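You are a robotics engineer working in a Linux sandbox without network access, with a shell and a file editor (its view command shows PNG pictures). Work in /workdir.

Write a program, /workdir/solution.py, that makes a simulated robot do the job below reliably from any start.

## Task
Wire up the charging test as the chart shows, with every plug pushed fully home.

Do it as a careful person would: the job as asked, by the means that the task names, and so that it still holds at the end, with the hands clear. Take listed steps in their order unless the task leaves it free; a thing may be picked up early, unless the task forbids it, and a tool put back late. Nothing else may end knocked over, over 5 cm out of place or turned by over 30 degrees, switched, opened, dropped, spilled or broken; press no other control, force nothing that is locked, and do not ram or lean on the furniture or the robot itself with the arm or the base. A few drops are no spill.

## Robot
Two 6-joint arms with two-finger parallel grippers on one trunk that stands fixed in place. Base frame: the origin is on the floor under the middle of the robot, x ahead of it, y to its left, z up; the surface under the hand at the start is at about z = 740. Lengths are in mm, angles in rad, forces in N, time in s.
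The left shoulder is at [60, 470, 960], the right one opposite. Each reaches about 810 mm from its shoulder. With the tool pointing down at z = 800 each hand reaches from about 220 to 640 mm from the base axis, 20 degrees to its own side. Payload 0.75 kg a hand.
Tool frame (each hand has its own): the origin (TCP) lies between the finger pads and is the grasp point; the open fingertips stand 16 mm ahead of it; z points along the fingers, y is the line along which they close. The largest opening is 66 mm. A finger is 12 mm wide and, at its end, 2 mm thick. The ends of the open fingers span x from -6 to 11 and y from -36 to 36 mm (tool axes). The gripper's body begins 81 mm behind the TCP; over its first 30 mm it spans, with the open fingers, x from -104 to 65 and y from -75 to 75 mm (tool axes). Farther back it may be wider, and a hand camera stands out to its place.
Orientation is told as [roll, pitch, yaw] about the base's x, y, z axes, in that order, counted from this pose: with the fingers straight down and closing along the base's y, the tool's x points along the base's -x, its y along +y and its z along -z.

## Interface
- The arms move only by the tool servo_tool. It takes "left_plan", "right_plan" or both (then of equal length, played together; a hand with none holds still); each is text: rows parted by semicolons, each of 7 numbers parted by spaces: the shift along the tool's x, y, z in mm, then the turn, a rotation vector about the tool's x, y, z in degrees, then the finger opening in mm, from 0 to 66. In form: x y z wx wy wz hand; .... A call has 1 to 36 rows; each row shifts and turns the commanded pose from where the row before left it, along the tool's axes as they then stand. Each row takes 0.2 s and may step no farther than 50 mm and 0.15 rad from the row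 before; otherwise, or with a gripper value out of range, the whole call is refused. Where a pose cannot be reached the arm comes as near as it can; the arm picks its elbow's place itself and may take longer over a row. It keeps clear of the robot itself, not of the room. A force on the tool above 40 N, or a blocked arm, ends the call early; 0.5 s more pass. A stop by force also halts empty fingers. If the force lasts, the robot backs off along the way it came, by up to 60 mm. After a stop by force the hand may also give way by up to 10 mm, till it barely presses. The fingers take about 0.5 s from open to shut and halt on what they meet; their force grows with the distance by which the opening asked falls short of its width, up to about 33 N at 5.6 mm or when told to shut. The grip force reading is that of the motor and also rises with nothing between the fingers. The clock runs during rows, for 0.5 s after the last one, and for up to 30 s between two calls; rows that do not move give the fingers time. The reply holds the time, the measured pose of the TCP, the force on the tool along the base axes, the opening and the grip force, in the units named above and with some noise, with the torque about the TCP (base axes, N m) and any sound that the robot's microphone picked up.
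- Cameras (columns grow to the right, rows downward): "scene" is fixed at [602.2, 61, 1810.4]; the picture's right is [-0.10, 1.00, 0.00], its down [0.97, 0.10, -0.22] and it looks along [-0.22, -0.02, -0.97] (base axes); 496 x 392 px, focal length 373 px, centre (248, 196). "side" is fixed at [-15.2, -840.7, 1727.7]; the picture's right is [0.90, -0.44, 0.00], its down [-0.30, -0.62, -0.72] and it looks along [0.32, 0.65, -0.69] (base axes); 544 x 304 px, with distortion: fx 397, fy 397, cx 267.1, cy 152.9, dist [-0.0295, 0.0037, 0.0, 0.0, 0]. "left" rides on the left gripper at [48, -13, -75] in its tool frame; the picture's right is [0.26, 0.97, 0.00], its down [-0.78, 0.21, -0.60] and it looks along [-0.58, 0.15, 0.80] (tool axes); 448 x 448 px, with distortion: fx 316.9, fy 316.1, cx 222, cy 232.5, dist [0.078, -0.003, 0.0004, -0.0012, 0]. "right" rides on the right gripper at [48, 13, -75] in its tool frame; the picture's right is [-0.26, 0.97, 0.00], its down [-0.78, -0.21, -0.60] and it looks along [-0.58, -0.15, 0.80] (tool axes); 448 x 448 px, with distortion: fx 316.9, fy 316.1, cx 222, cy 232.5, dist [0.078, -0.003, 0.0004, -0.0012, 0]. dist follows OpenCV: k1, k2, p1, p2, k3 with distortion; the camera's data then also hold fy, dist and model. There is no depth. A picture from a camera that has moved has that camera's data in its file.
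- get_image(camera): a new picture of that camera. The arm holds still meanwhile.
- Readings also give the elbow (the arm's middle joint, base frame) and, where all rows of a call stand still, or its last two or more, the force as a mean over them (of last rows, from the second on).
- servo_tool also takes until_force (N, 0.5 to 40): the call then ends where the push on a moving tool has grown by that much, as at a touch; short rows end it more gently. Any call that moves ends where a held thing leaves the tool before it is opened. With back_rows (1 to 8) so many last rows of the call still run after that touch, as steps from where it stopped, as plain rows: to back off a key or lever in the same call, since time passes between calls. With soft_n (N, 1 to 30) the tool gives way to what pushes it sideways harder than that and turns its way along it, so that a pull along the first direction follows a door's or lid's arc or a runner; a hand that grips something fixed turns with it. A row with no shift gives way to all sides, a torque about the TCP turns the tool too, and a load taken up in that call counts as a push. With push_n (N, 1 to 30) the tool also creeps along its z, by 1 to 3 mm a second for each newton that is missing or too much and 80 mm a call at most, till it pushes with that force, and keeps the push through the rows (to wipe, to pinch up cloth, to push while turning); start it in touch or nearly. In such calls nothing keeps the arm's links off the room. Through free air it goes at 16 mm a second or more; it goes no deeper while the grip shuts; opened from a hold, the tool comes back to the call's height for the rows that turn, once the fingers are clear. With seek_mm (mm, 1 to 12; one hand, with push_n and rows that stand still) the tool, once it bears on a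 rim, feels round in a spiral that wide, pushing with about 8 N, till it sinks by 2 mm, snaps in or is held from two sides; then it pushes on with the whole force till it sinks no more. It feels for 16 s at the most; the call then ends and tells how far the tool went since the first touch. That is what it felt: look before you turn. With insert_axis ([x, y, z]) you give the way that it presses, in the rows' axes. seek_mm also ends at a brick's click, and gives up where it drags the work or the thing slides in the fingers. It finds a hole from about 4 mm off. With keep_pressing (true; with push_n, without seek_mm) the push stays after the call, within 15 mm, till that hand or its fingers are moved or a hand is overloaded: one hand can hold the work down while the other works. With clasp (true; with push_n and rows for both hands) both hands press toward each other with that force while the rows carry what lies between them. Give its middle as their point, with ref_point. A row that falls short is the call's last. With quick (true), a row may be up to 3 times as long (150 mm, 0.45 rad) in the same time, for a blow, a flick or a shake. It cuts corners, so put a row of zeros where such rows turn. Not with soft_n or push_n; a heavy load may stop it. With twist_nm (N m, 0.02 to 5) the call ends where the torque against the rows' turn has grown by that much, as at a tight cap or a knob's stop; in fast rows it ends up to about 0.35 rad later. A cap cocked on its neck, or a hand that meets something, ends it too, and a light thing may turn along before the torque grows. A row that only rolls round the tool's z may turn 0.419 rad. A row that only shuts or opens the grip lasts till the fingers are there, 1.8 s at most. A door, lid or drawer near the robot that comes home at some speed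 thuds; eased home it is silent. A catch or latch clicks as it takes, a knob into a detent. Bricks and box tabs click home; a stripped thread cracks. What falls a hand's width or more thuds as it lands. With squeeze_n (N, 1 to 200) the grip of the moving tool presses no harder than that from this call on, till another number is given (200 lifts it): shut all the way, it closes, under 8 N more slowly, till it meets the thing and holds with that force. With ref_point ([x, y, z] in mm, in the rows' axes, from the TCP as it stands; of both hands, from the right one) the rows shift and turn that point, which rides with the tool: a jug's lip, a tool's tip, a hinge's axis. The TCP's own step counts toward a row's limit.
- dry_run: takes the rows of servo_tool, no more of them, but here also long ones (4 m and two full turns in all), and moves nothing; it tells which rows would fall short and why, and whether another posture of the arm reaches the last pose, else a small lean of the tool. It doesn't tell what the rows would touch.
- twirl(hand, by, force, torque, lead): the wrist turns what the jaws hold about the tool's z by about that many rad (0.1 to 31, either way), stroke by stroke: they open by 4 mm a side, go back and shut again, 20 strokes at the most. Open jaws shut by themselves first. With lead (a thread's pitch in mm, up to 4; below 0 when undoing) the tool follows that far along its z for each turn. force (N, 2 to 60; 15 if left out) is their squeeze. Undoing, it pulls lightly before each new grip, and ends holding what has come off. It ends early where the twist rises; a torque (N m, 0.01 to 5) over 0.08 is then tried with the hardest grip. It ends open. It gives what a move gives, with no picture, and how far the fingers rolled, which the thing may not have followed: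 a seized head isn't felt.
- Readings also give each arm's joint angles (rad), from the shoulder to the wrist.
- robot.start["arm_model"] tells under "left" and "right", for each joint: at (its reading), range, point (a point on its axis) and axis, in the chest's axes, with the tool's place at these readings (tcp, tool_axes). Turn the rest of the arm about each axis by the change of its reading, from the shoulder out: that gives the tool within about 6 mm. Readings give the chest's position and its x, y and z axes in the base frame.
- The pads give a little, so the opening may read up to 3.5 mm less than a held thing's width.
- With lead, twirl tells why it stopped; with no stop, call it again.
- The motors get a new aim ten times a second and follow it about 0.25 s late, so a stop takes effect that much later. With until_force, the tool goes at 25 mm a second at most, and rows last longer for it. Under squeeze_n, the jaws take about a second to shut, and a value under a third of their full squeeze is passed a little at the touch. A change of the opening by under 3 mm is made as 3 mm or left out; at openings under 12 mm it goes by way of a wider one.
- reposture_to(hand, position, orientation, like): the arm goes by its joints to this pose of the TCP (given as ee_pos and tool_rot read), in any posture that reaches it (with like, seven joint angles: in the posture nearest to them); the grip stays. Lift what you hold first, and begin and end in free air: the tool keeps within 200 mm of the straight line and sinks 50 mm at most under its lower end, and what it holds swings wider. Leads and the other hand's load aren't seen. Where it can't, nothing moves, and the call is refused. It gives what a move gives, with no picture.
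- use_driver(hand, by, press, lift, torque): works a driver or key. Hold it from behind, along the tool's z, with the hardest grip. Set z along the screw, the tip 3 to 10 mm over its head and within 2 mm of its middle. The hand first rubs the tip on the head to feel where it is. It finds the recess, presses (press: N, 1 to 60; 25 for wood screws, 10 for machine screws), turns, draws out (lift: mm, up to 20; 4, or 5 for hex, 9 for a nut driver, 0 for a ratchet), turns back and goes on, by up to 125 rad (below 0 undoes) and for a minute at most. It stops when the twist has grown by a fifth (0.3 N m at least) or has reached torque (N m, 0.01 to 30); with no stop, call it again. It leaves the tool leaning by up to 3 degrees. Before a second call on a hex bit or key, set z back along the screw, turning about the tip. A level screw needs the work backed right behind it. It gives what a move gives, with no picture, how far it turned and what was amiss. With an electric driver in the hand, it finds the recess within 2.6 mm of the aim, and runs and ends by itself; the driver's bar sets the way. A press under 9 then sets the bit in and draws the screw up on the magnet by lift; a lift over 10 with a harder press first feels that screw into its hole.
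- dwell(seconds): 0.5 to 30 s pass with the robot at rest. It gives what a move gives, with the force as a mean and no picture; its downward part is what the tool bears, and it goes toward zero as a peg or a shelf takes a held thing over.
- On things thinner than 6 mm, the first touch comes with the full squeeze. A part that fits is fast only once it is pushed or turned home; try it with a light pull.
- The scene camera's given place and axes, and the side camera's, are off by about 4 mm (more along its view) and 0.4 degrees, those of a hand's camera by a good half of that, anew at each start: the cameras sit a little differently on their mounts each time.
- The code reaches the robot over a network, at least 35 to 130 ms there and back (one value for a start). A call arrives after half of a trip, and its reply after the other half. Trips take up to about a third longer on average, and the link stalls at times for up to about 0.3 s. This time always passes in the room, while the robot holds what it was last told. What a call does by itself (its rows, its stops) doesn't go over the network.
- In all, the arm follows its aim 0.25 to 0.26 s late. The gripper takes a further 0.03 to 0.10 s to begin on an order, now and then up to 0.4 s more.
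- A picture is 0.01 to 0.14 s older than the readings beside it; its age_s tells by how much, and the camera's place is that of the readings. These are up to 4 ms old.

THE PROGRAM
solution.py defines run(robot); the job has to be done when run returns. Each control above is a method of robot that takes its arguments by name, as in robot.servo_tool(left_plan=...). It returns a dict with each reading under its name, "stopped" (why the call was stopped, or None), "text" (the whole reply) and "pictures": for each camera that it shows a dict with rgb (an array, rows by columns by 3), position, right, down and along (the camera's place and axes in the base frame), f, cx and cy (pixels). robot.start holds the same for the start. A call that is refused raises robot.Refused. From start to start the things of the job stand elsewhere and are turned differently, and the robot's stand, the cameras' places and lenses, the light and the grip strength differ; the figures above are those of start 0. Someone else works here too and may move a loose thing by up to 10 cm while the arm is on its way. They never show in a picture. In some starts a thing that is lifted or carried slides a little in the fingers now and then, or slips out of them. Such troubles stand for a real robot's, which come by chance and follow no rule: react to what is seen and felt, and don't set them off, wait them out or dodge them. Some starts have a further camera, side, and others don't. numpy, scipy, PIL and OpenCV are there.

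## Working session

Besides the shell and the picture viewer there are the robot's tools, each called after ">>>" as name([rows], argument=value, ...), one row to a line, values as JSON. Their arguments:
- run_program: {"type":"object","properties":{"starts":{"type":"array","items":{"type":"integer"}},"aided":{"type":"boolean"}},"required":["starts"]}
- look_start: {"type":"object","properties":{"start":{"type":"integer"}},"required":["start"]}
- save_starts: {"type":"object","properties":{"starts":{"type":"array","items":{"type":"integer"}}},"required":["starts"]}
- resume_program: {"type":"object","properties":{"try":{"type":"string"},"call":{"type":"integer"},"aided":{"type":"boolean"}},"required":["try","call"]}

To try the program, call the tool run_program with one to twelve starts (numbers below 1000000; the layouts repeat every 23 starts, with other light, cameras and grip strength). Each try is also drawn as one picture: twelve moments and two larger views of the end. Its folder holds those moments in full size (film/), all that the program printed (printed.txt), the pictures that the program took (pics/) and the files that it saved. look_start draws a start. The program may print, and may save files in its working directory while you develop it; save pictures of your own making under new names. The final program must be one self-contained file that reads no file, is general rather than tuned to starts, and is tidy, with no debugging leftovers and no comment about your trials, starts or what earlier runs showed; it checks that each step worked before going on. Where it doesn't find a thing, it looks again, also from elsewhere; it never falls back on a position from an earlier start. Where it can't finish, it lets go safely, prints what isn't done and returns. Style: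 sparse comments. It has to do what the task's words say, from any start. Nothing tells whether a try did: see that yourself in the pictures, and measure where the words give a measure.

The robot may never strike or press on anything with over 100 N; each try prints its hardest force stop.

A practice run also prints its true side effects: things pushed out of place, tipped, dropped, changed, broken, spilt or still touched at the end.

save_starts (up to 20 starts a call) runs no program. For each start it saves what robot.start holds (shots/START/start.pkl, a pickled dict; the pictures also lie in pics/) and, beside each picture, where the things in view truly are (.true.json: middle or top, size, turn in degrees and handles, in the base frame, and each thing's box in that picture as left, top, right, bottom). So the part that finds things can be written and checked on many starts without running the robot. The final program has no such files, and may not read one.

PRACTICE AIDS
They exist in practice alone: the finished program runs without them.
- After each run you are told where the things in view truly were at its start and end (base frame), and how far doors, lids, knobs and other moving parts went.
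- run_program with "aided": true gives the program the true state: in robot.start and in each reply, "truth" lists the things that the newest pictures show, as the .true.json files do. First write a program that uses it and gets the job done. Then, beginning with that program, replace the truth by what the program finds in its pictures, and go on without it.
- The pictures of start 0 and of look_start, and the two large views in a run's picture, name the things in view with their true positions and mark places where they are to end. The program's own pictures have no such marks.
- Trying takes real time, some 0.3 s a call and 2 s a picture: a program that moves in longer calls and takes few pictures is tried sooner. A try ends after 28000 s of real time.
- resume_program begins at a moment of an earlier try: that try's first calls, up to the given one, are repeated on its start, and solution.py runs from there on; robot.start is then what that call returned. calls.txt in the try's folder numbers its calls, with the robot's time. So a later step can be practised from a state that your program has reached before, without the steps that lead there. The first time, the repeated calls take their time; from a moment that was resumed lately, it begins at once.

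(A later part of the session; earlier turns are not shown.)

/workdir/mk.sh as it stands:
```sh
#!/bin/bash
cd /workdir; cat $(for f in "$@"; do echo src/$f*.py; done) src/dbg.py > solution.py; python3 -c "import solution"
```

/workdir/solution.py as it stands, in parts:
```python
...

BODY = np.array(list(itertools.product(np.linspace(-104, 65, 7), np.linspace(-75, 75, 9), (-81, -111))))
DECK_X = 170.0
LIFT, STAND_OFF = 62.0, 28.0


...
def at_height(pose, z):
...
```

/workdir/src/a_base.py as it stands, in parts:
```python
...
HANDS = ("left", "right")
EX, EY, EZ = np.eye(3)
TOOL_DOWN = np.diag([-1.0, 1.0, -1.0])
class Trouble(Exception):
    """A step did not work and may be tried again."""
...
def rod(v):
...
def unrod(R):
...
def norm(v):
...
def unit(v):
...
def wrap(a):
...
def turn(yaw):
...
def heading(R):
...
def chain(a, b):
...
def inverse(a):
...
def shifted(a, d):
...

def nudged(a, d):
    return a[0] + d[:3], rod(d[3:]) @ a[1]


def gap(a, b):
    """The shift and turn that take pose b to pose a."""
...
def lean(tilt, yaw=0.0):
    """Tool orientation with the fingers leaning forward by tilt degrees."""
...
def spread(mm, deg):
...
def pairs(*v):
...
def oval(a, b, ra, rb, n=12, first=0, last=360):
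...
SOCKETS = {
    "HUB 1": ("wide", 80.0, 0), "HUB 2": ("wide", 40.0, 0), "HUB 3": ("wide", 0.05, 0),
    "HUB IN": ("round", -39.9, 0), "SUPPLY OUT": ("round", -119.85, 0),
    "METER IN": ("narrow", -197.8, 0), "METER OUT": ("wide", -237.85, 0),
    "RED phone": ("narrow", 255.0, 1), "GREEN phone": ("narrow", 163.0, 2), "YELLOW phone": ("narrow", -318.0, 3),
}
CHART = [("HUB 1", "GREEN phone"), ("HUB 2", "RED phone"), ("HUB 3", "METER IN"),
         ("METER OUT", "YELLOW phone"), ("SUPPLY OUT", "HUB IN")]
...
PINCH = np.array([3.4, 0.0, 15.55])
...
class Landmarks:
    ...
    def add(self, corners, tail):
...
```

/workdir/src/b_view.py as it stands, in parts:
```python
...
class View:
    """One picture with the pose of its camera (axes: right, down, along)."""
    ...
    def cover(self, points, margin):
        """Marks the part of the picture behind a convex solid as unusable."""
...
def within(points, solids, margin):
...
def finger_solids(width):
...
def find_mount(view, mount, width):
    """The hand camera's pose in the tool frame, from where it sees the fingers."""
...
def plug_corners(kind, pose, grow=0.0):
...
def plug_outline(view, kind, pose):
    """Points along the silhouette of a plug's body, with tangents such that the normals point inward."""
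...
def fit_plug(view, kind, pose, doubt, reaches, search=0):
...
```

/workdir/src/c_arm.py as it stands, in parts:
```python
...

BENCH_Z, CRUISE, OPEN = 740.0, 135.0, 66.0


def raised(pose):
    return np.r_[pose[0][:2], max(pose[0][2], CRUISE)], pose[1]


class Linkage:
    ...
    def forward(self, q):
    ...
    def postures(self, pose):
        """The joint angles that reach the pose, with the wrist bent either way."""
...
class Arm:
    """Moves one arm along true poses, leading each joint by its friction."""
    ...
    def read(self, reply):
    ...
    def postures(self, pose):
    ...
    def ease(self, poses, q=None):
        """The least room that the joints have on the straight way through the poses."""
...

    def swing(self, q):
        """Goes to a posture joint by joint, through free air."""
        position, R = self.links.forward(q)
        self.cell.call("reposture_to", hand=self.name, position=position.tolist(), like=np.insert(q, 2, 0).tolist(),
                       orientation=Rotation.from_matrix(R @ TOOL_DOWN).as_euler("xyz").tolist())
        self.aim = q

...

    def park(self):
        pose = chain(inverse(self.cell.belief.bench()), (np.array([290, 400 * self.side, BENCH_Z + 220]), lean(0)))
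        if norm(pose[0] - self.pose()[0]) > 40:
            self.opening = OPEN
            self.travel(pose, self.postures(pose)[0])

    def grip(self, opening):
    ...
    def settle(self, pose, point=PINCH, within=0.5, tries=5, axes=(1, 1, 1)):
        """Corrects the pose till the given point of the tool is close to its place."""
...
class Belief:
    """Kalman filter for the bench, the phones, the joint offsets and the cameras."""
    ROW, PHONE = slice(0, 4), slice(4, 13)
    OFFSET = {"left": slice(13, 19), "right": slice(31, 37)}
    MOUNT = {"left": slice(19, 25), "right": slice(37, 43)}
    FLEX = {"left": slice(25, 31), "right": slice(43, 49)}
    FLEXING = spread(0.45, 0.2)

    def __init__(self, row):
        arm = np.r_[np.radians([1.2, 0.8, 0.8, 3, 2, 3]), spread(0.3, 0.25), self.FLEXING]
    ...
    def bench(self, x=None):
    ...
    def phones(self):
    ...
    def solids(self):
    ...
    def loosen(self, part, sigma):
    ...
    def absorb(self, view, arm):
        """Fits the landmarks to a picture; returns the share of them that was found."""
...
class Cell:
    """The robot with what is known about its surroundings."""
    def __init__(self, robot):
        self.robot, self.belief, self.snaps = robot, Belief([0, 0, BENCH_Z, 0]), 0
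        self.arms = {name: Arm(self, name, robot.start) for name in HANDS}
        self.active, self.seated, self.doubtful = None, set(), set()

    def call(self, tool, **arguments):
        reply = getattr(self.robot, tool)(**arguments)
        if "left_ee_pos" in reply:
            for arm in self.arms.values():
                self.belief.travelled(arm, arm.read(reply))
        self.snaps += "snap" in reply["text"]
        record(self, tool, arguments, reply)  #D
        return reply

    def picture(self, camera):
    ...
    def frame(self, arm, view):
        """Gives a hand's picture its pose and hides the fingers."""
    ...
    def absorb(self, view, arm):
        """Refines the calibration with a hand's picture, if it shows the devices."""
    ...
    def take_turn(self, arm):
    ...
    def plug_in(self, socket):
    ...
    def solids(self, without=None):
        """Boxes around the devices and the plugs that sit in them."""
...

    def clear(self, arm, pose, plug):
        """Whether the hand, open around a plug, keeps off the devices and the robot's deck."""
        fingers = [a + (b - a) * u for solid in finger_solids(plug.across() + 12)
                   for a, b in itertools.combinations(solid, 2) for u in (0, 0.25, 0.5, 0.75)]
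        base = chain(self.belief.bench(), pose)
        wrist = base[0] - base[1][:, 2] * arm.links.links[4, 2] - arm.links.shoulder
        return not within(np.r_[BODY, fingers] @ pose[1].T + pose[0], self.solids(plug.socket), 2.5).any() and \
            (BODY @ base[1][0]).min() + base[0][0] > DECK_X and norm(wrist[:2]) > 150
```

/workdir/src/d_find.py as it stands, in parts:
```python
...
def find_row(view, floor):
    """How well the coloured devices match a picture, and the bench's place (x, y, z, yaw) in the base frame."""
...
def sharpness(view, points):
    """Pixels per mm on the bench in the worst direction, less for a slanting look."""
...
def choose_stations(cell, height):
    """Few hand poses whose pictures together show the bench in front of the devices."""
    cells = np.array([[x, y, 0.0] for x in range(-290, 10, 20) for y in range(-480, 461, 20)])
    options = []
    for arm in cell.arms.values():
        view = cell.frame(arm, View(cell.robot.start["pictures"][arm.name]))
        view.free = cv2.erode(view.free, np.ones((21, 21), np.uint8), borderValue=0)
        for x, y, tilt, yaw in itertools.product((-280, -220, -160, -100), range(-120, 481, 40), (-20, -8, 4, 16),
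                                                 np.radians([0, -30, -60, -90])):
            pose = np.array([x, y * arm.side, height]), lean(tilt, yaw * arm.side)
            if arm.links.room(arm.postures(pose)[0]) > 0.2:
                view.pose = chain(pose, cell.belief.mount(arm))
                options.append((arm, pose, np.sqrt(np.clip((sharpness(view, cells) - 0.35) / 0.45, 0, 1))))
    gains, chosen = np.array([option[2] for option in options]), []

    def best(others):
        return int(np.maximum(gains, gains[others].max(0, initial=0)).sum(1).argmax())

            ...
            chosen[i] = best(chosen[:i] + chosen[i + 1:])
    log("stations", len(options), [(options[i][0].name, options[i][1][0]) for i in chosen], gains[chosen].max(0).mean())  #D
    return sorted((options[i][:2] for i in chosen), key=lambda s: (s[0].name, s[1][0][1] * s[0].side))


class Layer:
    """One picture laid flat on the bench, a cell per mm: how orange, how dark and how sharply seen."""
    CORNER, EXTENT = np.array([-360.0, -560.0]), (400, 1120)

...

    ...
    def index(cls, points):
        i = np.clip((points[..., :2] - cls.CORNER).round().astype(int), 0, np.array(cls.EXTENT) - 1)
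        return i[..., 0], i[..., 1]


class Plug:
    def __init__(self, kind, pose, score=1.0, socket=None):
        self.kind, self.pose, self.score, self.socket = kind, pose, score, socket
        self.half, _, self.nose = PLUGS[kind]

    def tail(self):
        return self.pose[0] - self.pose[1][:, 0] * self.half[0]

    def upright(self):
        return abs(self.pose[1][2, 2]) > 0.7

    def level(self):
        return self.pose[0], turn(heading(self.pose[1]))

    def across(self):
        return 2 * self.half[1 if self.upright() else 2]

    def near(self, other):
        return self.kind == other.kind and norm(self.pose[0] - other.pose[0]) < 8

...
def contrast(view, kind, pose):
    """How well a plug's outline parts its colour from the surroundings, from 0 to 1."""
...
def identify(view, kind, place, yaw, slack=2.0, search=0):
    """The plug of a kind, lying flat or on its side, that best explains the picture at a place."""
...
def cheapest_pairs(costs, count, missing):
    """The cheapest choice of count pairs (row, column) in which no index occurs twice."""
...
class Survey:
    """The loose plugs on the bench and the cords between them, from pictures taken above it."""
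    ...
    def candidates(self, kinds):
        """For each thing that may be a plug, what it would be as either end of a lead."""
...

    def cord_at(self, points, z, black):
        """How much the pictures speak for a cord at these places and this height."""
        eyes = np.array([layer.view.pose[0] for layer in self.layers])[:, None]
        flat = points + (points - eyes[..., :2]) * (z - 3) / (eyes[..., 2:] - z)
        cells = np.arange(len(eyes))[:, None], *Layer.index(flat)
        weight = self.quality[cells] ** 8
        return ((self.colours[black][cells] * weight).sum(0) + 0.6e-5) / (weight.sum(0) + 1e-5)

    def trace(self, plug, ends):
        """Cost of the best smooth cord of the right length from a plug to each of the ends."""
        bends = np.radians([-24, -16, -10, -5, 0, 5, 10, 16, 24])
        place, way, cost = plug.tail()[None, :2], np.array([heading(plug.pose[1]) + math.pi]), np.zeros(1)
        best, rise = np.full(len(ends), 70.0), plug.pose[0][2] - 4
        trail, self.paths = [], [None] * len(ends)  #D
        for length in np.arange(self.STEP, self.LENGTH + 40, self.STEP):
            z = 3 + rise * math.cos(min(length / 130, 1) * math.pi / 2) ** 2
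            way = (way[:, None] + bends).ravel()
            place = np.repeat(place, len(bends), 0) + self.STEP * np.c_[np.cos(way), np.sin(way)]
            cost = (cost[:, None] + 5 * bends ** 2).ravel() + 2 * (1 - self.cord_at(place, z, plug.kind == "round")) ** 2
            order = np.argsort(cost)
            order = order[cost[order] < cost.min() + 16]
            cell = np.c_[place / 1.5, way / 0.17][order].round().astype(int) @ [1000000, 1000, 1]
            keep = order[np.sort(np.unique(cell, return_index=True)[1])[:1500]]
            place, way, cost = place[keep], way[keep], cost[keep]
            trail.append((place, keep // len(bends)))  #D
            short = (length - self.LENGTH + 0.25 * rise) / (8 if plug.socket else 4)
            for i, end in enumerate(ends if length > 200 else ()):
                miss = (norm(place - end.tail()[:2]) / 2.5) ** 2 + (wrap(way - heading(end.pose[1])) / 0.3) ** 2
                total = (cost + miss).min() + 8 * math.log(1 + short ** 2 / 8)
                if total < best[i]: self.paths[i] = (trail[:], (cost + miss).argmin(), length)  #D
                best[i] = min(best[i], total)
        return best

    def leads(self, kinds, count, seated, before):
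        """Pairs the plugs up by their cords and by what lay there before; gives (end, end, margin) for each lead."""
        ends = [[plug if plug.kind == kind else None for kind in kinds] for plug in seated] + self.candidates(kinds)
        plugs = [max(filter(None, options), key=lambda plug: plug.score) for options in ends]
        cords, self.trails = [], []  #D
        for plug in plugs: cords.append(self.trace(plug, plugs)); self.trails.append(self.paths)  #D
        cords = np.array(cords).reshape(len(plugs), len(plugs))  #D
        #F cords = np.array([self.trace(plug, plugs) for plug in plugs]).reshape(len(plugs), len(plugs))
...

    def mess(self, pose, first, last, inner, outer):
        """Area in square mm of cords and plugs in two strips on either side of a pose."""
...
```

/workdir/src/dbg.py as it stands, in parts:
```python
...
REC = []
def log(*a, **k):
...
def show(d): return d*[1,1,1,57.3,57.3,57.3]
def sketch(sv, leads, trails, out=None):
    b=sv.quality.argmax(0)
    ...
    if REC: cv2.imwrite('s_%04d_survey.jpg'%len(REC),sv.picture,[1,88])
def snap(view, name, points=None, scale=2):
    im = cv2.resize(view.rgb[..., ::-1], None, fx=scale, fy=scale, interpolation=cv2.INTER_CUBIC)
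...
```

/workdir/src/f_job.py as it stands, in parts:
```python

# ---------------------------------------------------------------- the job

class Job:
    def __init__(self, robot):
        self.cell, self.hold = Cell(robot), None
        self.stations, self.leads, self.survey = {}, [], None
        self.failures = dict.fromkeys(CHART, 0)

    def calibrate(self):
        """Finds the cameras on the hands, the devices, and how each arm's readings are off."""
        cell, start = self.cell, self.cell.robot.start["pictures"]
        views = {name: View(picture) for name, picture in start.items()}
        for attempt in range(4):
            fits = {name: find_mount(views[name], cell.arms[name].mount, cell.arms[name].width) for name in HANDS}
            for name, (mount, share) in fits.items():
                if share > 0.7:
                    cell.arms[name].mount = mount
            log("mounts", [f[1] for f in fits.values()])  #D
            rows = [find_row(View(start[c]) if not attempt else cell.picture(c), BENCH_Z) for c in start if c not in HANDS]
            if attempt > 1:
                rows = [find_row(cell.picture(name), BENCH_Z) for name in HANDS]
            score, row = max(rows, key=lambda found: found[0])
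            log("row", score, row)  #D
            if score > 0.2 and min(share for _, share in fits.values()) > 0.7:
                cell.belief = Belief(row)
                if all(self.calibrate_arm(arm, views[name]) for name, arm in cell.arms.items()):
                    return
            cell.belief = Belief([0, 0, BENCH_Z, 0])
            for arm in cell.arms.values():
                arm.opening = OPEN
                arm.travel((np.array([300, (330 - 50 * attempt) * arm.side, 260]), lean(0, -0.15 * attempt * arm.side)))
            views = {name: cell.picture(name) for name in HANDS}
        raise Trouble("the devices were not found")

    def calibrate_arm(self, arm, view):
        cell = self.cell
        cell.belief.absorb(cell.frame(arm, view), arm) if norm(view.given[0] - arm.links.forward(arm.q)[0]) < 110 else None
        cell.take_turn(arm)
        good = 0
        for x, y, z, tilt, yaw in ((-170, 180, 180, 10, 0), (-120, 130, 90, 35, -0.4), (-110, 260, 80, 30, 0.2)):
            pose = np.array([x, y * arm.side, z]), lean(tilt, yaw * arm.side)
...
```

```bash
cd /workdir && rm -rf src_015 && cp -r src src_015 && mkdir -p exp && mv src/x*.py src/y*.py exp/ && python3 - <<'E'
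import re
def sub(f,a,b):
    s=open(f).read();assert s.count(a)==1,(f,a,s.count(a));open(f,'w').write(s.replace(a,b))
def between(f,a,b,new):
    s=open(f).read();i=s.index(a);j=s.index(b,i) if b else len(s);open(f,'w').write(s[:i]+new+s[j:])

# ---- base
sub('src/a_base.py','''def nudged(a, d):''','''def at_height(a, z):
    return np.r_[a[0][:2], z], a[1]


def backed(a, distance):
    return a[0] - a[1][:, 2] * distance, a[1]


def placed(points, a):
    return points @ a[1].T + a[0]


def nudged(a, d):''')

# ---- arm
f='src/c_arm.py'
sub(f,'''BENCH_Z, CRUISE, OPEN = 740.0, 135.0, 66.0


def raised(pose):
    return np.r_[pose[0][:2], max(pose[0][2], CRUISE)], pose[1]
''','''BENCH_Z, DECK_X, CRUISE, OPEN = 740.0, 170.0, 135.0, 66.0
BODY = np.array(list(itertools.product(np.linspace(-104, 65, 7), np.linspace(-75, 75, 9), (-81, -111))))


def raised(pose):
    return at_height(pose, max(pose[0][2], CRUISE))
''')
between(f,'    def swing(self, q):','    def park(self):','''    def swing(self, q, splits=2):
        """Goes to a posture joint by joint through free air, in shorter hops if need be."""
        position, R = self.links.forward(q)
        try:
            self.cell.call("reposture_to", hand=self.name, position=position.tolist(), like=np.insert(q, 2, 0).tolist(),
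                           orientation=Rotation.from_matrix(R @ TOOL_DOWN).as_euler("xyz").tolist())
            self.aim = q
        except self.cell.robot.Refused:
            log("REFUSED", splits, self.q, q)  #D
            if not splits:
                raise Trouble("the arm finds no way to change its posture")
            halfway = (self.q + q) / 2
            halfway[4] = math.copysign(max(abs(halfway[4]), 0.3), halfway[4])
            self.swing(halfway, splits - 1)
            self.swing(q, splits - 1)

    def travel(self, pose, q=None):
        """Goes over everything on the bench to a pose, arriving in posture q."""
        way = [raised(self.pose()), raised(pose)]
        q = max(self.postures(way[1]), key=self.links.room) if q is None else q
        if self.ease(way) > 0.08 and norm(self.line(way)[-1] - q) < 0.2:
            return self.move(*way, pose, step=45, rest=1)
        if self.pose()[0][2] < CRUISE - 10:
            self.move(way[0])
        self.swing(q)
        return self.move(pose, rest=1)

''')
sub(f,'''    """Kalman filter for the bench, the phones, the joint offsets and the cameras."""''','''    """Kalman filter for the bench, the phones, and each arm's joint offsets, camera mount and flex."""''')
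sub(f,'''        self.robot, self.belief, self.snaps = robot, Belief([0, 0, BENCH_Z, 0]), 0
        self.arms = {name: Arm(self, name, robot.start) for name in HANDS}
        self.active, self.seated, self.doubtful = None, set(), set()
''','''        self.robot, self.belief = robot, Belief([0, 0, BENCH_Z, 0])
        self.arms = {name: Arm(self, name, robot.start) for name in HANDS}
        self.active, self.seated, self.snaps, self.pops = None, set(), 0, 0
''')
sub(f,'''        self.snaps += "snap" in reply["text"]
''','''        heard = " ".join(line for line in reply["text"].splitlines() if line.startswith("heard"))
        self.snaps += "snap" in heard
        self.pops += "pop" in heard
''')
between(f,'    def clear(self, arm, pose, plug):',None,'''    def clear(self, arm, pose, opening, without=None):
        """Whether the open hand keeps off the bench, the devices and the robot's deck."""
        fingers = placed(FINGER_HULL + np.sign(FINGER_HULL) * EY * opening / 2, pose)
        base, body = chain(self.belief.bench(), pose), placed(BODY, pose)
        wrist = backed(base, arm.links.links[4, 2])[0] - arm.links.shoulder
        return body[:, 2].min() > 5 and placed(BODY, base)[:, 0].min() > DECK_X and norm(wrist[:2]) > 150 and \\
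            not within(np.r_[body, fingers], self.solids(without), 2.0).any()
''')
sub(f,'''def raised(pose):''','''FINGER_HULL = np.array([a + (b - a) * u for solid in finger_solids(0.4)
                        for a, b in itertools.combinations(solid, 2) for u in (0, 0.25, 0.5, 0.75)])


def raised(pose):''')
s=open(f).read().replace('(-81, -111))))\n\n\nFINGER_HULL','(-81, -111))))\nFINGER_HULL');open(f,'w').write(s)

# ---- find
f='src/d_find.py'
between(f,'    log("stations"','class Layer:','''    log("stations", len(options), [(options[i][0].name, options[i][1][0]) for i in chosen], gains[chosen].max(0).mean())  #D
    stations = [(*options[i][:2], cells[gains[i] > 0.9, 1].mean()) for i in chosen]
    return sorted(stations, key=lambda s: (s[0].name, s[1][0][1] * s[0].side))


''')
sub(f,'''    """Few hand poses whose pictures together show the bench in front of the devices."""''','''    """Few hand poses whose pictures together show the bench in front of the devices: (arm, pose, y in view)."""''')
sub(f,'''        return i[..., 0], i[..., 1]

''','''        return i[..., 0], i[..., 1]

    def behind(self, points):
        """The cells that lie behind these points as the camera sees them."""
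        eye = self.view.pose[0]
        return self.index(points + (points - eye) * (points[..., 2:] - 3) / (eye[2] - points[..., 2:]))

    def strangers(self, plug):
        """A map that is 1 where something other than this plug and its cord shows, 0 where nothing does, else NaN."""
        own = np.zeros(self.EXTENT, np.uint8)
        body, cord = (np.array(self.behind(points), np.int32).T[:, ::-1].copy()
                      for points in (plug_corners(plug.kind, plug.pose, 1.2), plug.cord[:45]))
        cv2.fillConvexPoly(own, cv2.convexHull(body), 1)
        cv2.polylines(own, [cord], False, 1, 7)
        cv2.polylines(own, [cord[:4]], False, 1, 10)
        nose = self.behind(placed(np.array([plug.half * EX, (plug.half + plug.nose) * EX]), plug.pose))
        cv2.polylines(own, [np.array(nose, np.int32).T[:, ::-1].copy()], False, 1, round(2 * plug.half[1]))
        shows = np.maximum(self.orange * (1 if plug.kind == "round" else 1 - own), (self.dark - 0.25) * (1 - own))
        shows = cv2.dilate((shows > 0.3).astype(np.float32), np.ones((3, 3), np.uint8))
        return np.where((self.quality < 0.3) | (own > shows), np.nan, shows)

''')
sub(f,'''        self.kind, self.pose, self.score, self.socket = kind, pose, score, socket
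''','''        self.kind, self.pose, self.score, self.socket, self.cord = kind, pose, score, socket, None
''')
between(f,'    def cord_at(self','    def mess(self','''    def cord_at(self, points, z, black):
        """How much the pictures speak for a cord at these places and this height."""
        eyes = np.array([layer.view.pose[0] for layer in self.layers])[:, None]
        flat = points + (points - eyes[..., :2]) * (z - 3) / (eyes[..., 2:] - z)
        cells = np.arange(len(eyes))[:, None], *Layer.index(flat)
        weight = self.quality[cells] ** 8
        return ((self.colours[black][cells] * weight).sum(0) + 0.6e-5) / (weight.sum(0) + 1e-5)

    def trace(self, plug, ends):
        """The best smooth cord of the right length from a plug to each of the ends: its cost and its points."""
        bends = np.radians([-24, -16, -10, -5, 0, 5, 10, 16, 24])
        place, way, cost = plug.tail()[None, :2], np.array([heading(plug.pose[1]) + math.pi]), np.zeros(1)
        rise, trail, best = plug.pose[0][2] - 4, [], [(70.0, 60, 0)] * len(ends)
        for length in np.arange(self.STEP, self.LENGTH + 40, self.STEP):
            z = 3 + rise * math.cos(min(length / 130, 1) * math.pi / 2) ** 2
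            way = (way[:, None] + bends).ravel()
            place = np.repeat(place, len(bends), 0) + self.STEP * np.c_[np.cos(way), np.sin(way)]
            cost = (cost[:, None] + 5 * bends ** 2).ravel()
            order = np.argsort(cost)
            cell = np.c_[place / 1.5, way / 0.17][order].round().astype(int) @ [1000000, 1000, 1]
            keep = order[np.unique(cell, return_index=True)[1]]
            cost[keep] += 2 * (1 - self.cord_at(place[keep], z, plug.kind == "round")) ** 2
            keep = keep[np.argsort(cost[keep])[:1500]]
            keep = keep[cost[keep] < cost[keep[0]] + 16]
            place, way, cost = place[keep], way[keep], cost[keep]
            trail.append((place, z, keep // len(bends)))
            short = (length - self.LENGTH + 0.25 * rise) / (8 if plug.socket else 4)
            for i, end in enumerate(ends if length > 200 else ()):
                total = cost + (norm(place - end.tail()[:2]) / 2.5) ** 2 + (wrap(way - heading(end.pose[1])) / 0.3) ** 2
                best[i] = min(best[i], (total.min() + 8 * math.log(1 + short ** 2 / 8), len(trail), total.argmin()))
        cords = []
        for _, count, i in best:
            points = []
            for places, z, parents in trail[count - 1::-1]:
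                points.append([*places[i], z])
                i = parents[i]
            cords.append(np.array([plug.tail(), *points[::-1]]))
        return [option[0] for option in best], cords

    def leads(self, kinds, count, seated, before):
        """Pairs the plugs up by their cords and by what lay there before; gives (end, end, margin) for each lead."""
        ends = [[plug if plug.kind == kind else None for kind in kinds] for plug in seated] + self.candidates(kinds)
        plugs = [max(filter(None, options), key=lambda plug: plug.score) for options in ends]
        traces = [self.trace(plug, plugs) for plug in plugs]
        cords = np.array([trace[0] for trace in traces]).reshape(len(plugs), len(plugs))
        cords[:, :len(seated)] = cords[:len(seated)].T - 40
        cords[:len(seated)] = cords[:, :len(seated)].T
        costs = np.full(cords.shape, np.inf)
        for i, j in itertools.permutations(range(len(ends)), 2):
            a, b = ends[i][0], ends[j][1]
            if a and b and not (a.socket and b.socket):
                known = any(a.near(c) and b.near(d) or a.near(d) and b.near(c) for c, d, _ in before)
                costs[i, j] = (cords[i, j] + cords[j, i]) / 2 + 30 * (2 - a.score - b.score) - 8 * known
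        total, chosen = cheapest_pairs(costs, count, 75)
        leads = []
        for i, j in chosen:
            others, a, b = costs.copy(), ends[i][0], ends[j][1]
            others[i, j] = others[j, i] = np.inf
            a.cord, b.cord = traces[i][1][j], traces[j][1][i]
            if a.socket and traces[i][0][j] < 70:
                b.cord = a.cord[::-1]
            if b.socket and traces[j][0][i] < 70:
                a.cord = b.cord[::-1]
            leads.append((a, b, cheapest_pairs(others, count, 75)[0] - total))
            log("  lead", *[(p.socket or p.pose[0][:2].round(), round(math.degrees(heading(p.pose[1]))), round(p.score, 2)) for p in (a, b)], "cost %.0f margin %.0f" % (costs[i, j], leads[-1][2]))  #D
        sketch(self, leads)  #D
        return leads

''')
between(f,'    def mess(self',None,'''    def litter(self, pose):
        """Area in square mm of cords and plugs around a place where a plug could be laid."""
        points = np.moveaxis(np.mgrid[-35:30, -22:23, 0:1], 0, -1)
        return float(self.clutter[Layer.index(placed(points, pose))].sum())


class Surroundings:
    """The space near a plug that other plugs and cords may take up: what no picture shows to be empty."""

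    def __init__(self, survey, plug, seated):
        points = np.mgrid[-130:131:2, -130:131:2, 2:56:2].reshape(3, -1).T + at_height(plug.pose, 0)[0]
        points = points[points[:, 0] < -3]
        shown = np.zeros(len(points), bool)
        for layer in sorted(survey.layers, key=lambda layer: -layer.quality[Layer.index(plug.pose[0])]):
            state = layer.strangers(plug)[layer.behind(points)]
            points, shown = points[state != 0], (shown | (state == 1))[state != 0]
        stub = np.mgrid[-45:31:2, -2:3:2, -4:3:2].reshape(3, -1).T
        self.points = np.vstack([points[shown], *(other.tail() + stub for other in seated)])
        self.weights = 0.2 + 0.3 * ((self.points[:, 0] > -75) & (self.points[:, 2] > 15))

    def in_jaws(self, tool, width, opening):
        """About how many mm of cord the fingers would meet as they come in along their axis and shut."""
        x, y, z = placed(self.points, inverse(tool)).T
        depth, y = PINCH[2] - z, np.abs(y)
        swept = (depth > -2) & (depth < 55) & (np.abs(x - PINCH[0] + 0.085 * depth) < 6 + 0.29 * depth)
        return self.weights @ (swept & (y < opening / 2 + 2.5 + 0.435 * depth) & ((y > width / 2 - 2) | (depth < 8)))

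    def over(self, plug, pose):
        """About how many mm of cord lie over a plug that is to be lifted from this pose."""
        x, y, z = placed(self.points, inverse(pose)).T
        return self.weights @ ((x > -plug.half[0] - 8) & (x < plug.half[0] + plug.nose + 3) & (np.abs(y) < plug.half[1] + 3) & (z > 0))
''')

f='src/dbg.py'
between(f,'def sketch(','def snap(','''def sketch(sv, leads):
    if not hasattr(sv,'im'):
        b=sv.quality.argmax(0)
        sv.im=(np.take_along_axis(np.array([l.flat for l in sv.layers]),b[None,...,None],0)[0]*(sv.quality.max(0)>0)[...,None]).clip(0,255).astype(np.uint8)[...,::-1].copy()
    im=sv.im
    line=lambda c,closed,col:cv2.polylines(im,[((c-Layer.CORNER)[:,::-1]*16).astype(np.int32)],closed,col,1,cv2.LINE_AA,4)
    for lead,col in zip(leads,[(255,0,0),(0,150,0),(255,0,255),(0,0,0)]):
        if lead[0].kind=='round': col=(255,255,0)
        for q in lead[:2]:
            c=np.array([[1,1],[1,-1],[-1,-1],[-1,1]])*q.half[:2];line(np.r_[c[:1],[[q.half[0]+q.nose,0]],c[1:]]@q.level()[1][:2,:2].T+q.pose[0][:2],True,col)
        line(lead[0].cord[:,:2],False,col)
    sv.picture=im[::-1,::-1]
    if REC: cv2.imwrite('s_%04d_survey.jpg'%len(REC),sv.picture,[1,88])
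''')
E
cat > src/e_hand.py <<'E'


# ---------------------------------------------------------------- handling plugs

LIFT, STAND_OFF, CORD = 62.0, 28.0, 4.0


class Grasp:
    """The tool's pose in the level frame of a plug that it pinches, on the body or so many steps down the cord."""

    def __init__(self, plug, tilt, flip=0, along=-2.0, space=7.0, steps=0):
        R = lean(tilt, math.pi * flip)
        self.pose = np.array([along, 0, 3.9 * abs(math.sin(math.radians(tilt))) - 2.7]) - R @ PINCH, R
        self.plug, self.steps, self.width = plug, steps, CORD if steps else plug.across()
        self.opening, self.mess = self.width + 2 * space, 0.0
        self.cost = 0.08 * (40 - tilt) + flip + 0.15 * abs(along + 2) + 0.3 * (7 - space) + (3 + 0.15 * steps if steps else 0)
        if steps:
            dx, dy, _ = plug.cord[steps - 2] - plug.cord[steps + 2]
            spot = np.r_[plug.cord[steps, :2], 3.3], turn(math.atan2(dy, dx))
            self.pose = chain(inverse(plug.level()), chain(spot, self.pose))
        log("", end="") if 0 else None  #D
        self.how = tilt, flip, along, space, steps  #D

    def tool(self):
        return chain(self.plug.level(), self.pose)

    def among(self, surroundings):
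        self.mess = surroundings.in_jaws(self.tool(), self.width, self.opening)
        self.cost += self.mess
        return self

    def fits(self, arm, pose=None):
        """Whether the arm has room to hold the plug so at a pose, by default where it lies."""
        tool = chain(pose or self.plug.level(), self.pose)
        return max(map(arm.links.room, arm.postures(tool))) > 0.06 and arm.cell.clear(arm, tool, self.opening, self.plug.socket)


class Way:
    """One arm's way to take a plug, slide it out, lift it and bring it to a goal."""

    def __init__(self, arm, grasp, out, goal):
        self.arm, self.grasp, self.out, self.goal, self.cost = arm, grasp, out, goal, math.inf
        if all(grasp.fits(arm, shifted(pose, EZ * z)) for z in (0, 15, 30) for pose in (goal, out)):
            route = [backed(grasp.tool(), 40), grasp.tool()]
            route += [chain(pose, grasp.pose) for pose in (out, at_height(out, LIFT), at_height(goal, LIFT), goal)]
            ease, self.posture = max(((arm.ease(route, q), q) for q in arm.postures(raised(route[0]))), key=lambda o: o[0])
            if ease > 0.06:
                self.cost = grasp.cost + 20 * max(0, 0.25 - ease)


def holders(cell, grasps):
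    """The arms and grasps that can take a plug where it lies, the best first."""
    return [(arm, grasp) for grasp in sorted(grasps, key=lambda grasp: grasp.cost) for arm in cell.arms.values() if grasp.fits(arm)]


def best_way(options, goal, outs=None):
    """The cheapest way for one of the holders; outs are (cost, pose) from which the plug may be lifted."""
    best = None
    for arm, grasp in options:
        if best and grasp.cost >= best.cost:
            break
        for extra, out in (outs or [(0, grasp.plug.level())]) if grasp.fits(arm, goal) else ():
            way = Way(arm, grasp, out, goal)
            way.cost += extra
            if way.cost < math.inf:
                best = way if not best or way.cost < best.cost else best
                break
    return best


def ways_out(plug, surroundings):
    """Poses to slide a plug to before it is lifted, with a cost for what lies over it there."""
    start, outs = plug.level(), []
    for slide in [0 * EX] + [-unit(start[1][:, 0] + EX * k) * far for k in (0, 1.5) for far in (28, 50, 75)]:
        pose = shifted(start, slide + EZ * 2 * slide.any())
        outs.append((0.6 * surroundings.over(plug, pose) + 0.04 * norm(slide), pose))
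    return sorted(outs, key=lambda out: out[0])


class Hold:
    """A plug in a hand; held is its pose in the tool frame."""

    def __init__(self, arm, grasp, held):
        self.cell, self.arm, self.plug, self.width, self.held = arm.cell, arm, grasp.plug, grasp.width, held
        self.reach, self.pops = self.plug.half[0] + self.plug.nose, self.cell.pops

    def pose(self):
        return chain(self.arm.pose(), self.held)

    def tool(self, pose):
        return chain(pose, inverse(self.held))

    def lost(self):
        return self.arm.width < self.width - 4.5

    def move(self, *poses, **how):
        reply = self.arm.move(*map(self.tool, poses), **how)
        if self.lost():
            raise Trouble("the plug slipped out of the fingers")
        return reply

    def carry(self, *poses, step):
        self.move(*poses, step=step, rest=1)
        if self.cell.pops > self.pops:
            raise Trouble("another plug was pulled out")

    def look(self, mm, degrees):
        """Finds how the plug lies in the fingers and where the hand is against the devices."""
        view, before = self.cell.frame(self.arm, self.cell.picture(self.arm.name)), self.pose()
        R = np.kron(np.eye(2), before[1])

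        def fit(sigma, reaches):
            return fit_plug(view, self.plug.kind, before, R @ np.diag(sigma ** 2) @ R.T, reaches)[::2]

        pose, share = fit(spread(mm, degrees), (6, 4, 3, 2, 2))
        log("   hand %.2f" % share, show(gap(pose, before)), "w", self.arm.width)  #D
        if share < 0.7:
            slid = fit(spread([4, 0.5, 2], [2, 8, 2]), (22, 14, 8, 4, 2, 2))
            log("   wide %.2f" % slid[1], show(gap(slid[0], before)))  #D
            if slid[1] > max(share + 0.2, 0.55):
                pose, share = slid
        snap(view, "hand", [plug_outline(view, self.plug.kind, pose)[0]])  #D
        if share < 0.35:
            raise Trouble("the plug cannot be made out in the fingers")
        self.held = chain(inverse(self.arm.pose()), pose)
        view.cover(plug_corners(self.plug.kind, pose), 3)
        self.cell.absorb(view, self.arm)

    def facing(self, socket, depth, aside=(0, 0)):
        """The plug's pose with its tip that deep in a socket."""
        return chain(self.cell.belief.socket(socket), (np.array([depth - self.reach, *aside]), np.eye(3)))

    def tip(self, socket):
        """Where the tip is in the socket's frame."""
        return chain(inverse(self.cell.belief.socket(socket)), chain(self.pose(), (EX * self.reach, np.eye(3))))[0]

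    def back_phone(self, socket):
        """Slides a phone that sits forward in its cradle against the back stop."""
        belief, part = self.cell.belief, SOCKETS[socket][2]
        if part and belief.phones()[part - 1, 0] < -2:
            log("back phone", belief.phones()[part - 1])  #D
            self.move(self.facing(socket, -4))
            self.move(self.facing(socket, 0), step=1.5, push=3, ramp=2)
            belief.x[1 + 3 * part] = 0
            belief.loosen(part, [1.5, 0.5, 0.005])
            self.move(self.facing(socket, 0), step=2.5, push=5, ramp=2)
            log("backed", self.tip(socket))  #D
            return True

    def press(self, socket):
        """Pushes harder for as long as the plug goes in; tells whether it seems to be home."""
        snaps, first = self.cell.snaps, self.tip(socket)[0]
        for force in (15, 19, 23, 27, 31):
            reply = self.move(shifted(self.pose(), EX * 0.8), push=force, ramp=2)
            depth = self.tip(socket)[0]
            log("   press", force, self.tip(socket), self.arm.force)  #D
            if self.cell.snaps > snaps:
                return True
            if reply["stopped"] or force >= 19 and depth < 4 and depth < first + 0.9:
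                break
        return depth > self.plug.nose - 0.5

    def insert(self, socket):
        """Sets the tip on the socket and pushes the plug home; after a miss it backs off and aims anew."""
        drift, snaps = np.zeros(2), self.cell.snaps
        for aim in pairs(0, 0, 0, 0, 0, 0, 0, 1, 0, -1, 1.2, 0, -1.2, 0, 0, 2, 0, -2):
            self.move(self.facing(socket, -15), self.facing(socket, -7), step=8, ramp=2 * self.arm.load.any())
            self.look(0.3, [0.5, 1.5, 0.5])
            tool = self.tool(self.facing(socket, self.plug.nose))
            if self.arm.ease([tool]) < 0.03 or not self.cell.clear(self.arm, tool, self.width, socket):
                raise Trouble("the plug sits askew in the fingers")
            if not self.back_phone(socket):
                self.move(self.facing(socket, -4, aim - drift))
            before = self.tip(socket)  #D
            self.move(self.facing(socket, 0.3, aim - drift), step=1.5, push=10, ramp=3)
            landed = self.tip(socket)
            log("  tap aim", aim, "drift", drift, "from", before, "landed", landed, self.arm.force)  #D
            if self.cell.snaps > snaps or self.press(socket):
                return
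            drift += 0.3 * np.clip(landed[1:] - aim, -1.5, 1.5)
        raise Trouble("the plug does not go in")

    def release(self):
        """Drops the push, opens the fingers and draws them back."""
        arm = self.arm
        if arm.load.any():
            arm.move(arm.pose(), ramp=4)
        arm.grip(self.width + 11)
        arm.move(backed(arm.pose(), 36), step=12, rest=1)

    def lay(self, pose):
        self.move(at_height(self.pose(), LIFT), at_height(pose, LIFT), shifted(pose, EZ * 8), step=25)
        self.move(shifted(pose, EZ * 1.5), step=3)
        self.release()


def pinch(arm, grasp):
    """Closes in along the fingers on a plug that has just been seen, and shuts them."""
    cell, plug, take = arm.cell, grasp.plug, grasp.tool()
    arm.settle(backed(take, 13), within=1.8, tries=3)
    arm.move(take, step=3)
    miss, held = arm.settle(take, within=1.1, tries=2), inverse(grasp.pose)
    if miss > 4:
        raise Trouble("the fingers did not come down around the plug")
    if not grasp.steps:
        view, R = cell.frame(arm, cell.picture(arm.name)), np.kron(np.eye(2), plug.level()[1])
        doubt = R @ np.diag(spread([1.2, 1.2, 0.7], [1, 0.5, 2]) ** 2) @ R.T
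        pose, _, share = fit_plug(view, plug.kind, plug.pose, doubt, (7, 4, 3, 2, 2))
        log("  at miss %.1f share %.2f" % (miss, share), show(gap(pose, plug.pose)), show(gap(arm.pose(), take)))  #D
        snap(view, "at", [plug_outline(view, plug.kind, pose)[0]])  #D
        if share < 0.3:
            raise Trouble("the plug is not between the fingers")
        place, R = chain(inverse(arm.pose()), (pose[0], turn(heading(pose[1]))))
        held = place * [1, 0, 1], rod(EY * unrod(R @ held[1].T)[1]) @ held[1]
    arm.grip(0)
    log("  width", arm.width, grasp.width)  #D
    return Hold(arm, grasp, held)
E
sed -i '/log("", end="") if 0/d' src/e_hand.py
python3 - <<'E'
s=open('/workdir/src/f_job.py').read()
i=s.index('class Job:');j=s.index('    def calibrate(self):');k=s.index('    def calibrate_arm(')
head='''

# ---------------------------------------------------------------- the job

def hazard(plug, link):
    """How much a finished link's hanging cord would be in the way of taking a plug."""
    ys, (x, y, _) = np.array([SOCKETS[socket][1] for socket in link]), plug.pose[0] - 5 * plug.pose[1][:, 0]
    half = np.ptp(ys) / 2 + 6
    depth, looped = 135 - 0.47 * half, link[0].startswith("HUB") and ys[0] < ys[1]
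    near = norm(oval(-28, ys.mean(), depth, half, 25, 90, 270) - [x, y]).min()
    inside = norm([min(x + 28, 0) / depth, (y - ys.mean()) / half]) < 1
    return max(math.exp(-(near / 30) ** 2), inside * (0.9 if looped else 0.45)) + (x > -65 and np.abs(ys - y).min() < 35)


def schedule(leads, links):
    """For each lead and link, the least tangling to be expected if that pair is wired first."""
    places = [np.mean([plug.pose[0][1] for plug in lead[:2]]) for lead in leads]
    middles = [np.mean([SOCKETS[socket][1] for socket in link]) for link in links]

    def trouble(i, k, later):
        low, high = sorted([places[i], middles[k]])
        return (high - low) / 250 + sum(0.4 * (low < places[j] < high) + hazard(leads[j][0], links[k]) +
                                        hazard(leads[j][1], links[k]) for j in later)

    @functools.lru_cache(None)
    def options(loose, empty):
        return {(i, k): trouble(i, k, loose - {i}) + min(options(loose - {i}, empty - {k}).values(), default=0)
                for i in loose for k in empty if leads[i][0].kind == SOCKETS[links[k][0]][0]}

    return options(frozenset(range(len(leads))), frozenset(range(len(links))))


class Job:
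    def __init__(self, robot):
        self.cell, self.hold, self.survey, self.link = Cell(robot), None, None, None
        self.stations, self.leads, self.tried, self.straightened = {}, [], set(), set()
        self.failures, self.shifts = dict.fromkeys(CHART, 0), dict.fromkeys(SOCKETS, 0)

    def calibrate(self):
        """Finds the cameras on the hands, the devices, and how each arm's readings are off."""
        cell = self.cell
        views = {name: View(picture) for name, picture in cell.robot.start["pictures"].items()}
        for attempt in range(4):
            fits = {name: find_mount(views[name], cell.arms[name].mount, cell.arms[name].width) for name in HANDS}
            for name, (mount, share) in fits.items():
                if share > 0.7:
                    cell.arms[name].mount = mount
            for name, view in views.items():
                view.pose = view.given
            cameras = HANDS if attempt == 2 else set(views) - set(HANDS)
            score, row = max((find_row(views[name], BENCH_Z) for name in cameras), key=lambda found: found[0])
            log("mounts", [f[1] for f in fits.values()], "row", score, row)  #D
            if score > 0.2 and min(share for _, share in fits.values()) > 0.7:
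                cell.belief = Belief(row)
                for name, arm in cell.arms.items():
                    cell.belief.absorb(cell.frame(arm, views[name]), arm)
                if all(map(self.calibrate_arm, cell.arms.values())):
                    return
            cell.belief = Belief([0, 0, BENCH_Z, 0])
            for arm in cell.arms.values():
                arm.opening = OPEN
                arm.travel((np.array([300, (330 - 50 * attempt) * arm.side, 260]), lean(0, -0.15 * attempt * arm.side)))
            views = {name: cell.picture(name) for name in views}
        raise Trouble("the devices were not found")

    def calibrate_arm(self, arm):
        cell, good = self.cell, 0
        cell.take_turn(arm)
        arm.opening = OPEN
        for x, y, z, tilt, yaw in ((-170, 180, 180, 10, 0), (-120, 130, 90, 35, -0.4), (-110, 260, 80, 30, 0.2)):
            pose = np.array([x, y * arm.side, z]), lean(tilt, yaw * arm.side)
            arm.travel(pose, arm.postures(pose)[0])
            good += cell.absorb(cell.frame(arm, cell.picture(arm.name)), arm) > 0.6
        log("calibrated", arm.name, good, cell.belief.x[:13], np.degrees(cell.belief.x[cell.belief.OFFSET[arm.name]]))  #D
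        return good >= 2

    def look_around(self, height, span=()):
        """Surveys the bench from above, all of it or only around a span of y, and checks the plugs that are in."""
        cell, views = self.cell, []
        if height not in self.stations:
            self.stations[height] = choose_stations(cell, height)
        for arm, pose, y in sorted(self.stations[height], key=lambda station: station[0] is not cell.active):
            if not span or min(span) - 130 < y < max(span) + 130:
                cell.take_turn(arm)
                arm.opening = OPEN
                arm.travel(pose, arm.postures(pose)[0])
                views.append(cell.look(arm))
        self.survey = Survey([Layer(view, cell.solids()) for view in views])
        for socket in sorted(self.tried):
            if not span or min(span) - 45 < SOCKETS[socket][1] < max(span) + 45:
                self.check(socket, views)

    def inspect(self, view, socket):
        """The plug that a picture shows in a socket, how far it stands out, and its skew in degrees; or None."""
        plug = self.cell.plug_in(socket)
        size, pivot = view.focal[0] / norm(plug.pose[0] - view.pose[0]), np.eye(6)
        pivot[1, 5], pivot[2, 4] = -plug.half[0], plug.half[0]
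        doubt = pivot @ np.diag(spread([4, 0.5, 0.4], [1, 1.5, 3]) ** 2) @ pivot.T
        pose, _, share = fit_plug(view, plug.kind, plug.pose, doubt, (5, 4, 3, 2, 2), int(4 + 4 * size))
        score, axis = contrast(view, plug.kind, pose), pose[1][:, 0]
        out, *aside = self.cell.belief.socket(socket)[0] - pose[0] - axis * plug.half[0]
        skew = math.degrees(norm(axis - plug.pose[1][:, 0]))
        log("  gap", socket, "%.2f %.2f out %.1f skew %.0f" % (share, score, out, skew), np.array(aside))  #D
        self.fitted = pose  #D
        if share > 0.45 and score > 0.3 and norm(aside) < 2.5 and out < plug.nose + 2:
            return Plug(plug.kind, (pose[0], plug.pose[1]), socket=socket), out, skew

    def check(self, socket, views):
        """Has a close look at a socket unless these pictures plainly show it as it is thought to be."""
        corners, seated = plug_corners(SOCKETS[socket][0], self.cell.plug_in(socket).pose, 2), socket in self.cell.seated
        views = sorted(views, key=lambda view: -sharpness(view, corners).min())[:3]
        sightings = filter(None, (self.inspect(view, socket) for view in views if sharpness(view, corners).min() > 0.4))
        limit = 20 if socket in self.straightened else 6
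        if seated != any(not seated or out < 2 and skew < limit for _, out, skew in sightings):
            plug = self.cell.plug_in(socket)
            way = best_way(holders(self.cell, [Grasp(plug, tilt, space=5.5) for tilt in (40, 32, 24, 15)]), plug.pose)
            log("REVISIT", socket)  #D
            if way:
                self.approach(way, 36)
                self.verify(way, socket)

    def verify(self, way, socket, heard=False):
        """With the open hand just behind a socket: notes whether its plug is home, and presses it in if not."""
        cell, grasp = self.cell, way.grasp
        for attempt in range(4):
            view = cell.look(way.arm)
            sighting = self.inspect(view, socket)
            snap(view, "after", [plug_outline(view, SOCKETS[socket][0], self.fitted)[0]])  #D
            if not (sighting or heard):
                break
            grasp.plug, out, skew = sighting or (grasp.plug, 0, 0)
            if out < 2 + 1.2 * heard and (skew < 5 or socket in self.straightened):
                cell.seated.add(socket)
                return
            log("REPRESS", socket, attempt)  #D
            cell.seated.discard(socket)
            self.straightened.add(socket)
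            self.hold, snaps = pinch(way.arm, grasp), cell.snaps
            if attempt < 2:
                self.hold.move(self.hold.facing(socket, grasp.plug.nose - out), push=10, ramp=3)
                self.hold.press(socket)
            else:
                self.hold.insert(socket)
            heard = cell.snaps > snaps
            self.let_go()
        if socket in cell.seated or attempt:
            cell.seated.discard(socket)
            self.link = next(link for link in CHART if socket in link)
            raise Trouble(f"the plug is not in {socket}")

    def find_leads(self, links):
        """The leads of the same colours as those of these links that are not yet wired at both ends."""
        cell, found = self.cell, []
        for kinds in sorted({tuple(SOCKETS[socket][0] for socket in link) for link in links}):
            alike = [link for link in self.open_links() if SOCKETS[link[0]][0] == kinds[0]]
            seated = [cell.plug_in(socket) for link in alike for socket in link if socket in cell.seated]
            found += self.survey.leads(kinds, len(alike), seated, self.leads)
        self.leads = found + [old for old in self.leads if not any(old[0].near(new[0]) or old[1].near(new[1]) for new in found)]
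        return found

    def choose(self):
        """The plug to fetch next, its socket, and its other end."""
        seated = self.cell.seated
        self.link = min(self.open_links(), key=lambda link: self.failures[link] - 2.5 * bool(set(link) & seated))
        if set(self.link) & seated:
            other, socket = sorted(self.link, key=lambda socket: socket not in seated)
            for a, b, margin in self.find_leads([self.link]):
                if other in (a.socket, b.socket) and margin > 8 - 1.5 * self.failures[self.link]:
                    return (a, socket, b) if b.socket else (b, socket, a)
            raise Trouble(f"the cord from {other} cannot be followed")
        links = [link for link in CHART if not set(link) & seated]
        leads = [lead for lead in self.find_leads(links) if not (lead[0].socket or lead[1].socket)]
        costs = schedule(leads, links)
        if not costs:
            raise Trouble("a lead is missing")
        i, k = min(costs, key=lambda pair: costs[pair] + 0.6 * self.failures[links[pair[1]]] + 2 * (leads[pair[0]][2] < 6))
        log("plan", [(leads[i][0].pose[0][1].round(), links[k][0], round(c, 1)) for (i, k), c in sorted(costs.items(), key=lambda o: o[1])[:4]])  #D
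        self.link, (a, b, _) = links[k], leads[i]
        if a.kind == b.kind and a.pose[0][1] > b.pose[0][1]:
            a, b = b, a

        def bother(plug, socket, mate):
            first = self.cell.plug_in(socket)
            drag, (x, y, _) = max(0, norm(mate.tail() - first.tail()) - 220), mate.pose[0] - first.pose[0]
            return drag + 150 * math.exp(-(y / 30) ** 2 - (x / 110) ** 2) + 60 * (not self.reaches(plug, socket))

        options = sorted([(a, self.link[0], b), (b, self.link[1], a)], key=lambda option: bother(*option))
        return options[self.failures[self.link] // 2 % 2]

    def before(self, socket):
        return shifted(self.cell.plug_in(socket).pose, -EX * 6)

    def reaches(self, plug, socket):
        return plug.upright() and bool(best_way(holders(self.cell, [Grasp(plug, 40), Grasp(plug, 24)]), self.before(socket)))

    def staging(self, plug, socket, mate, surroundings):
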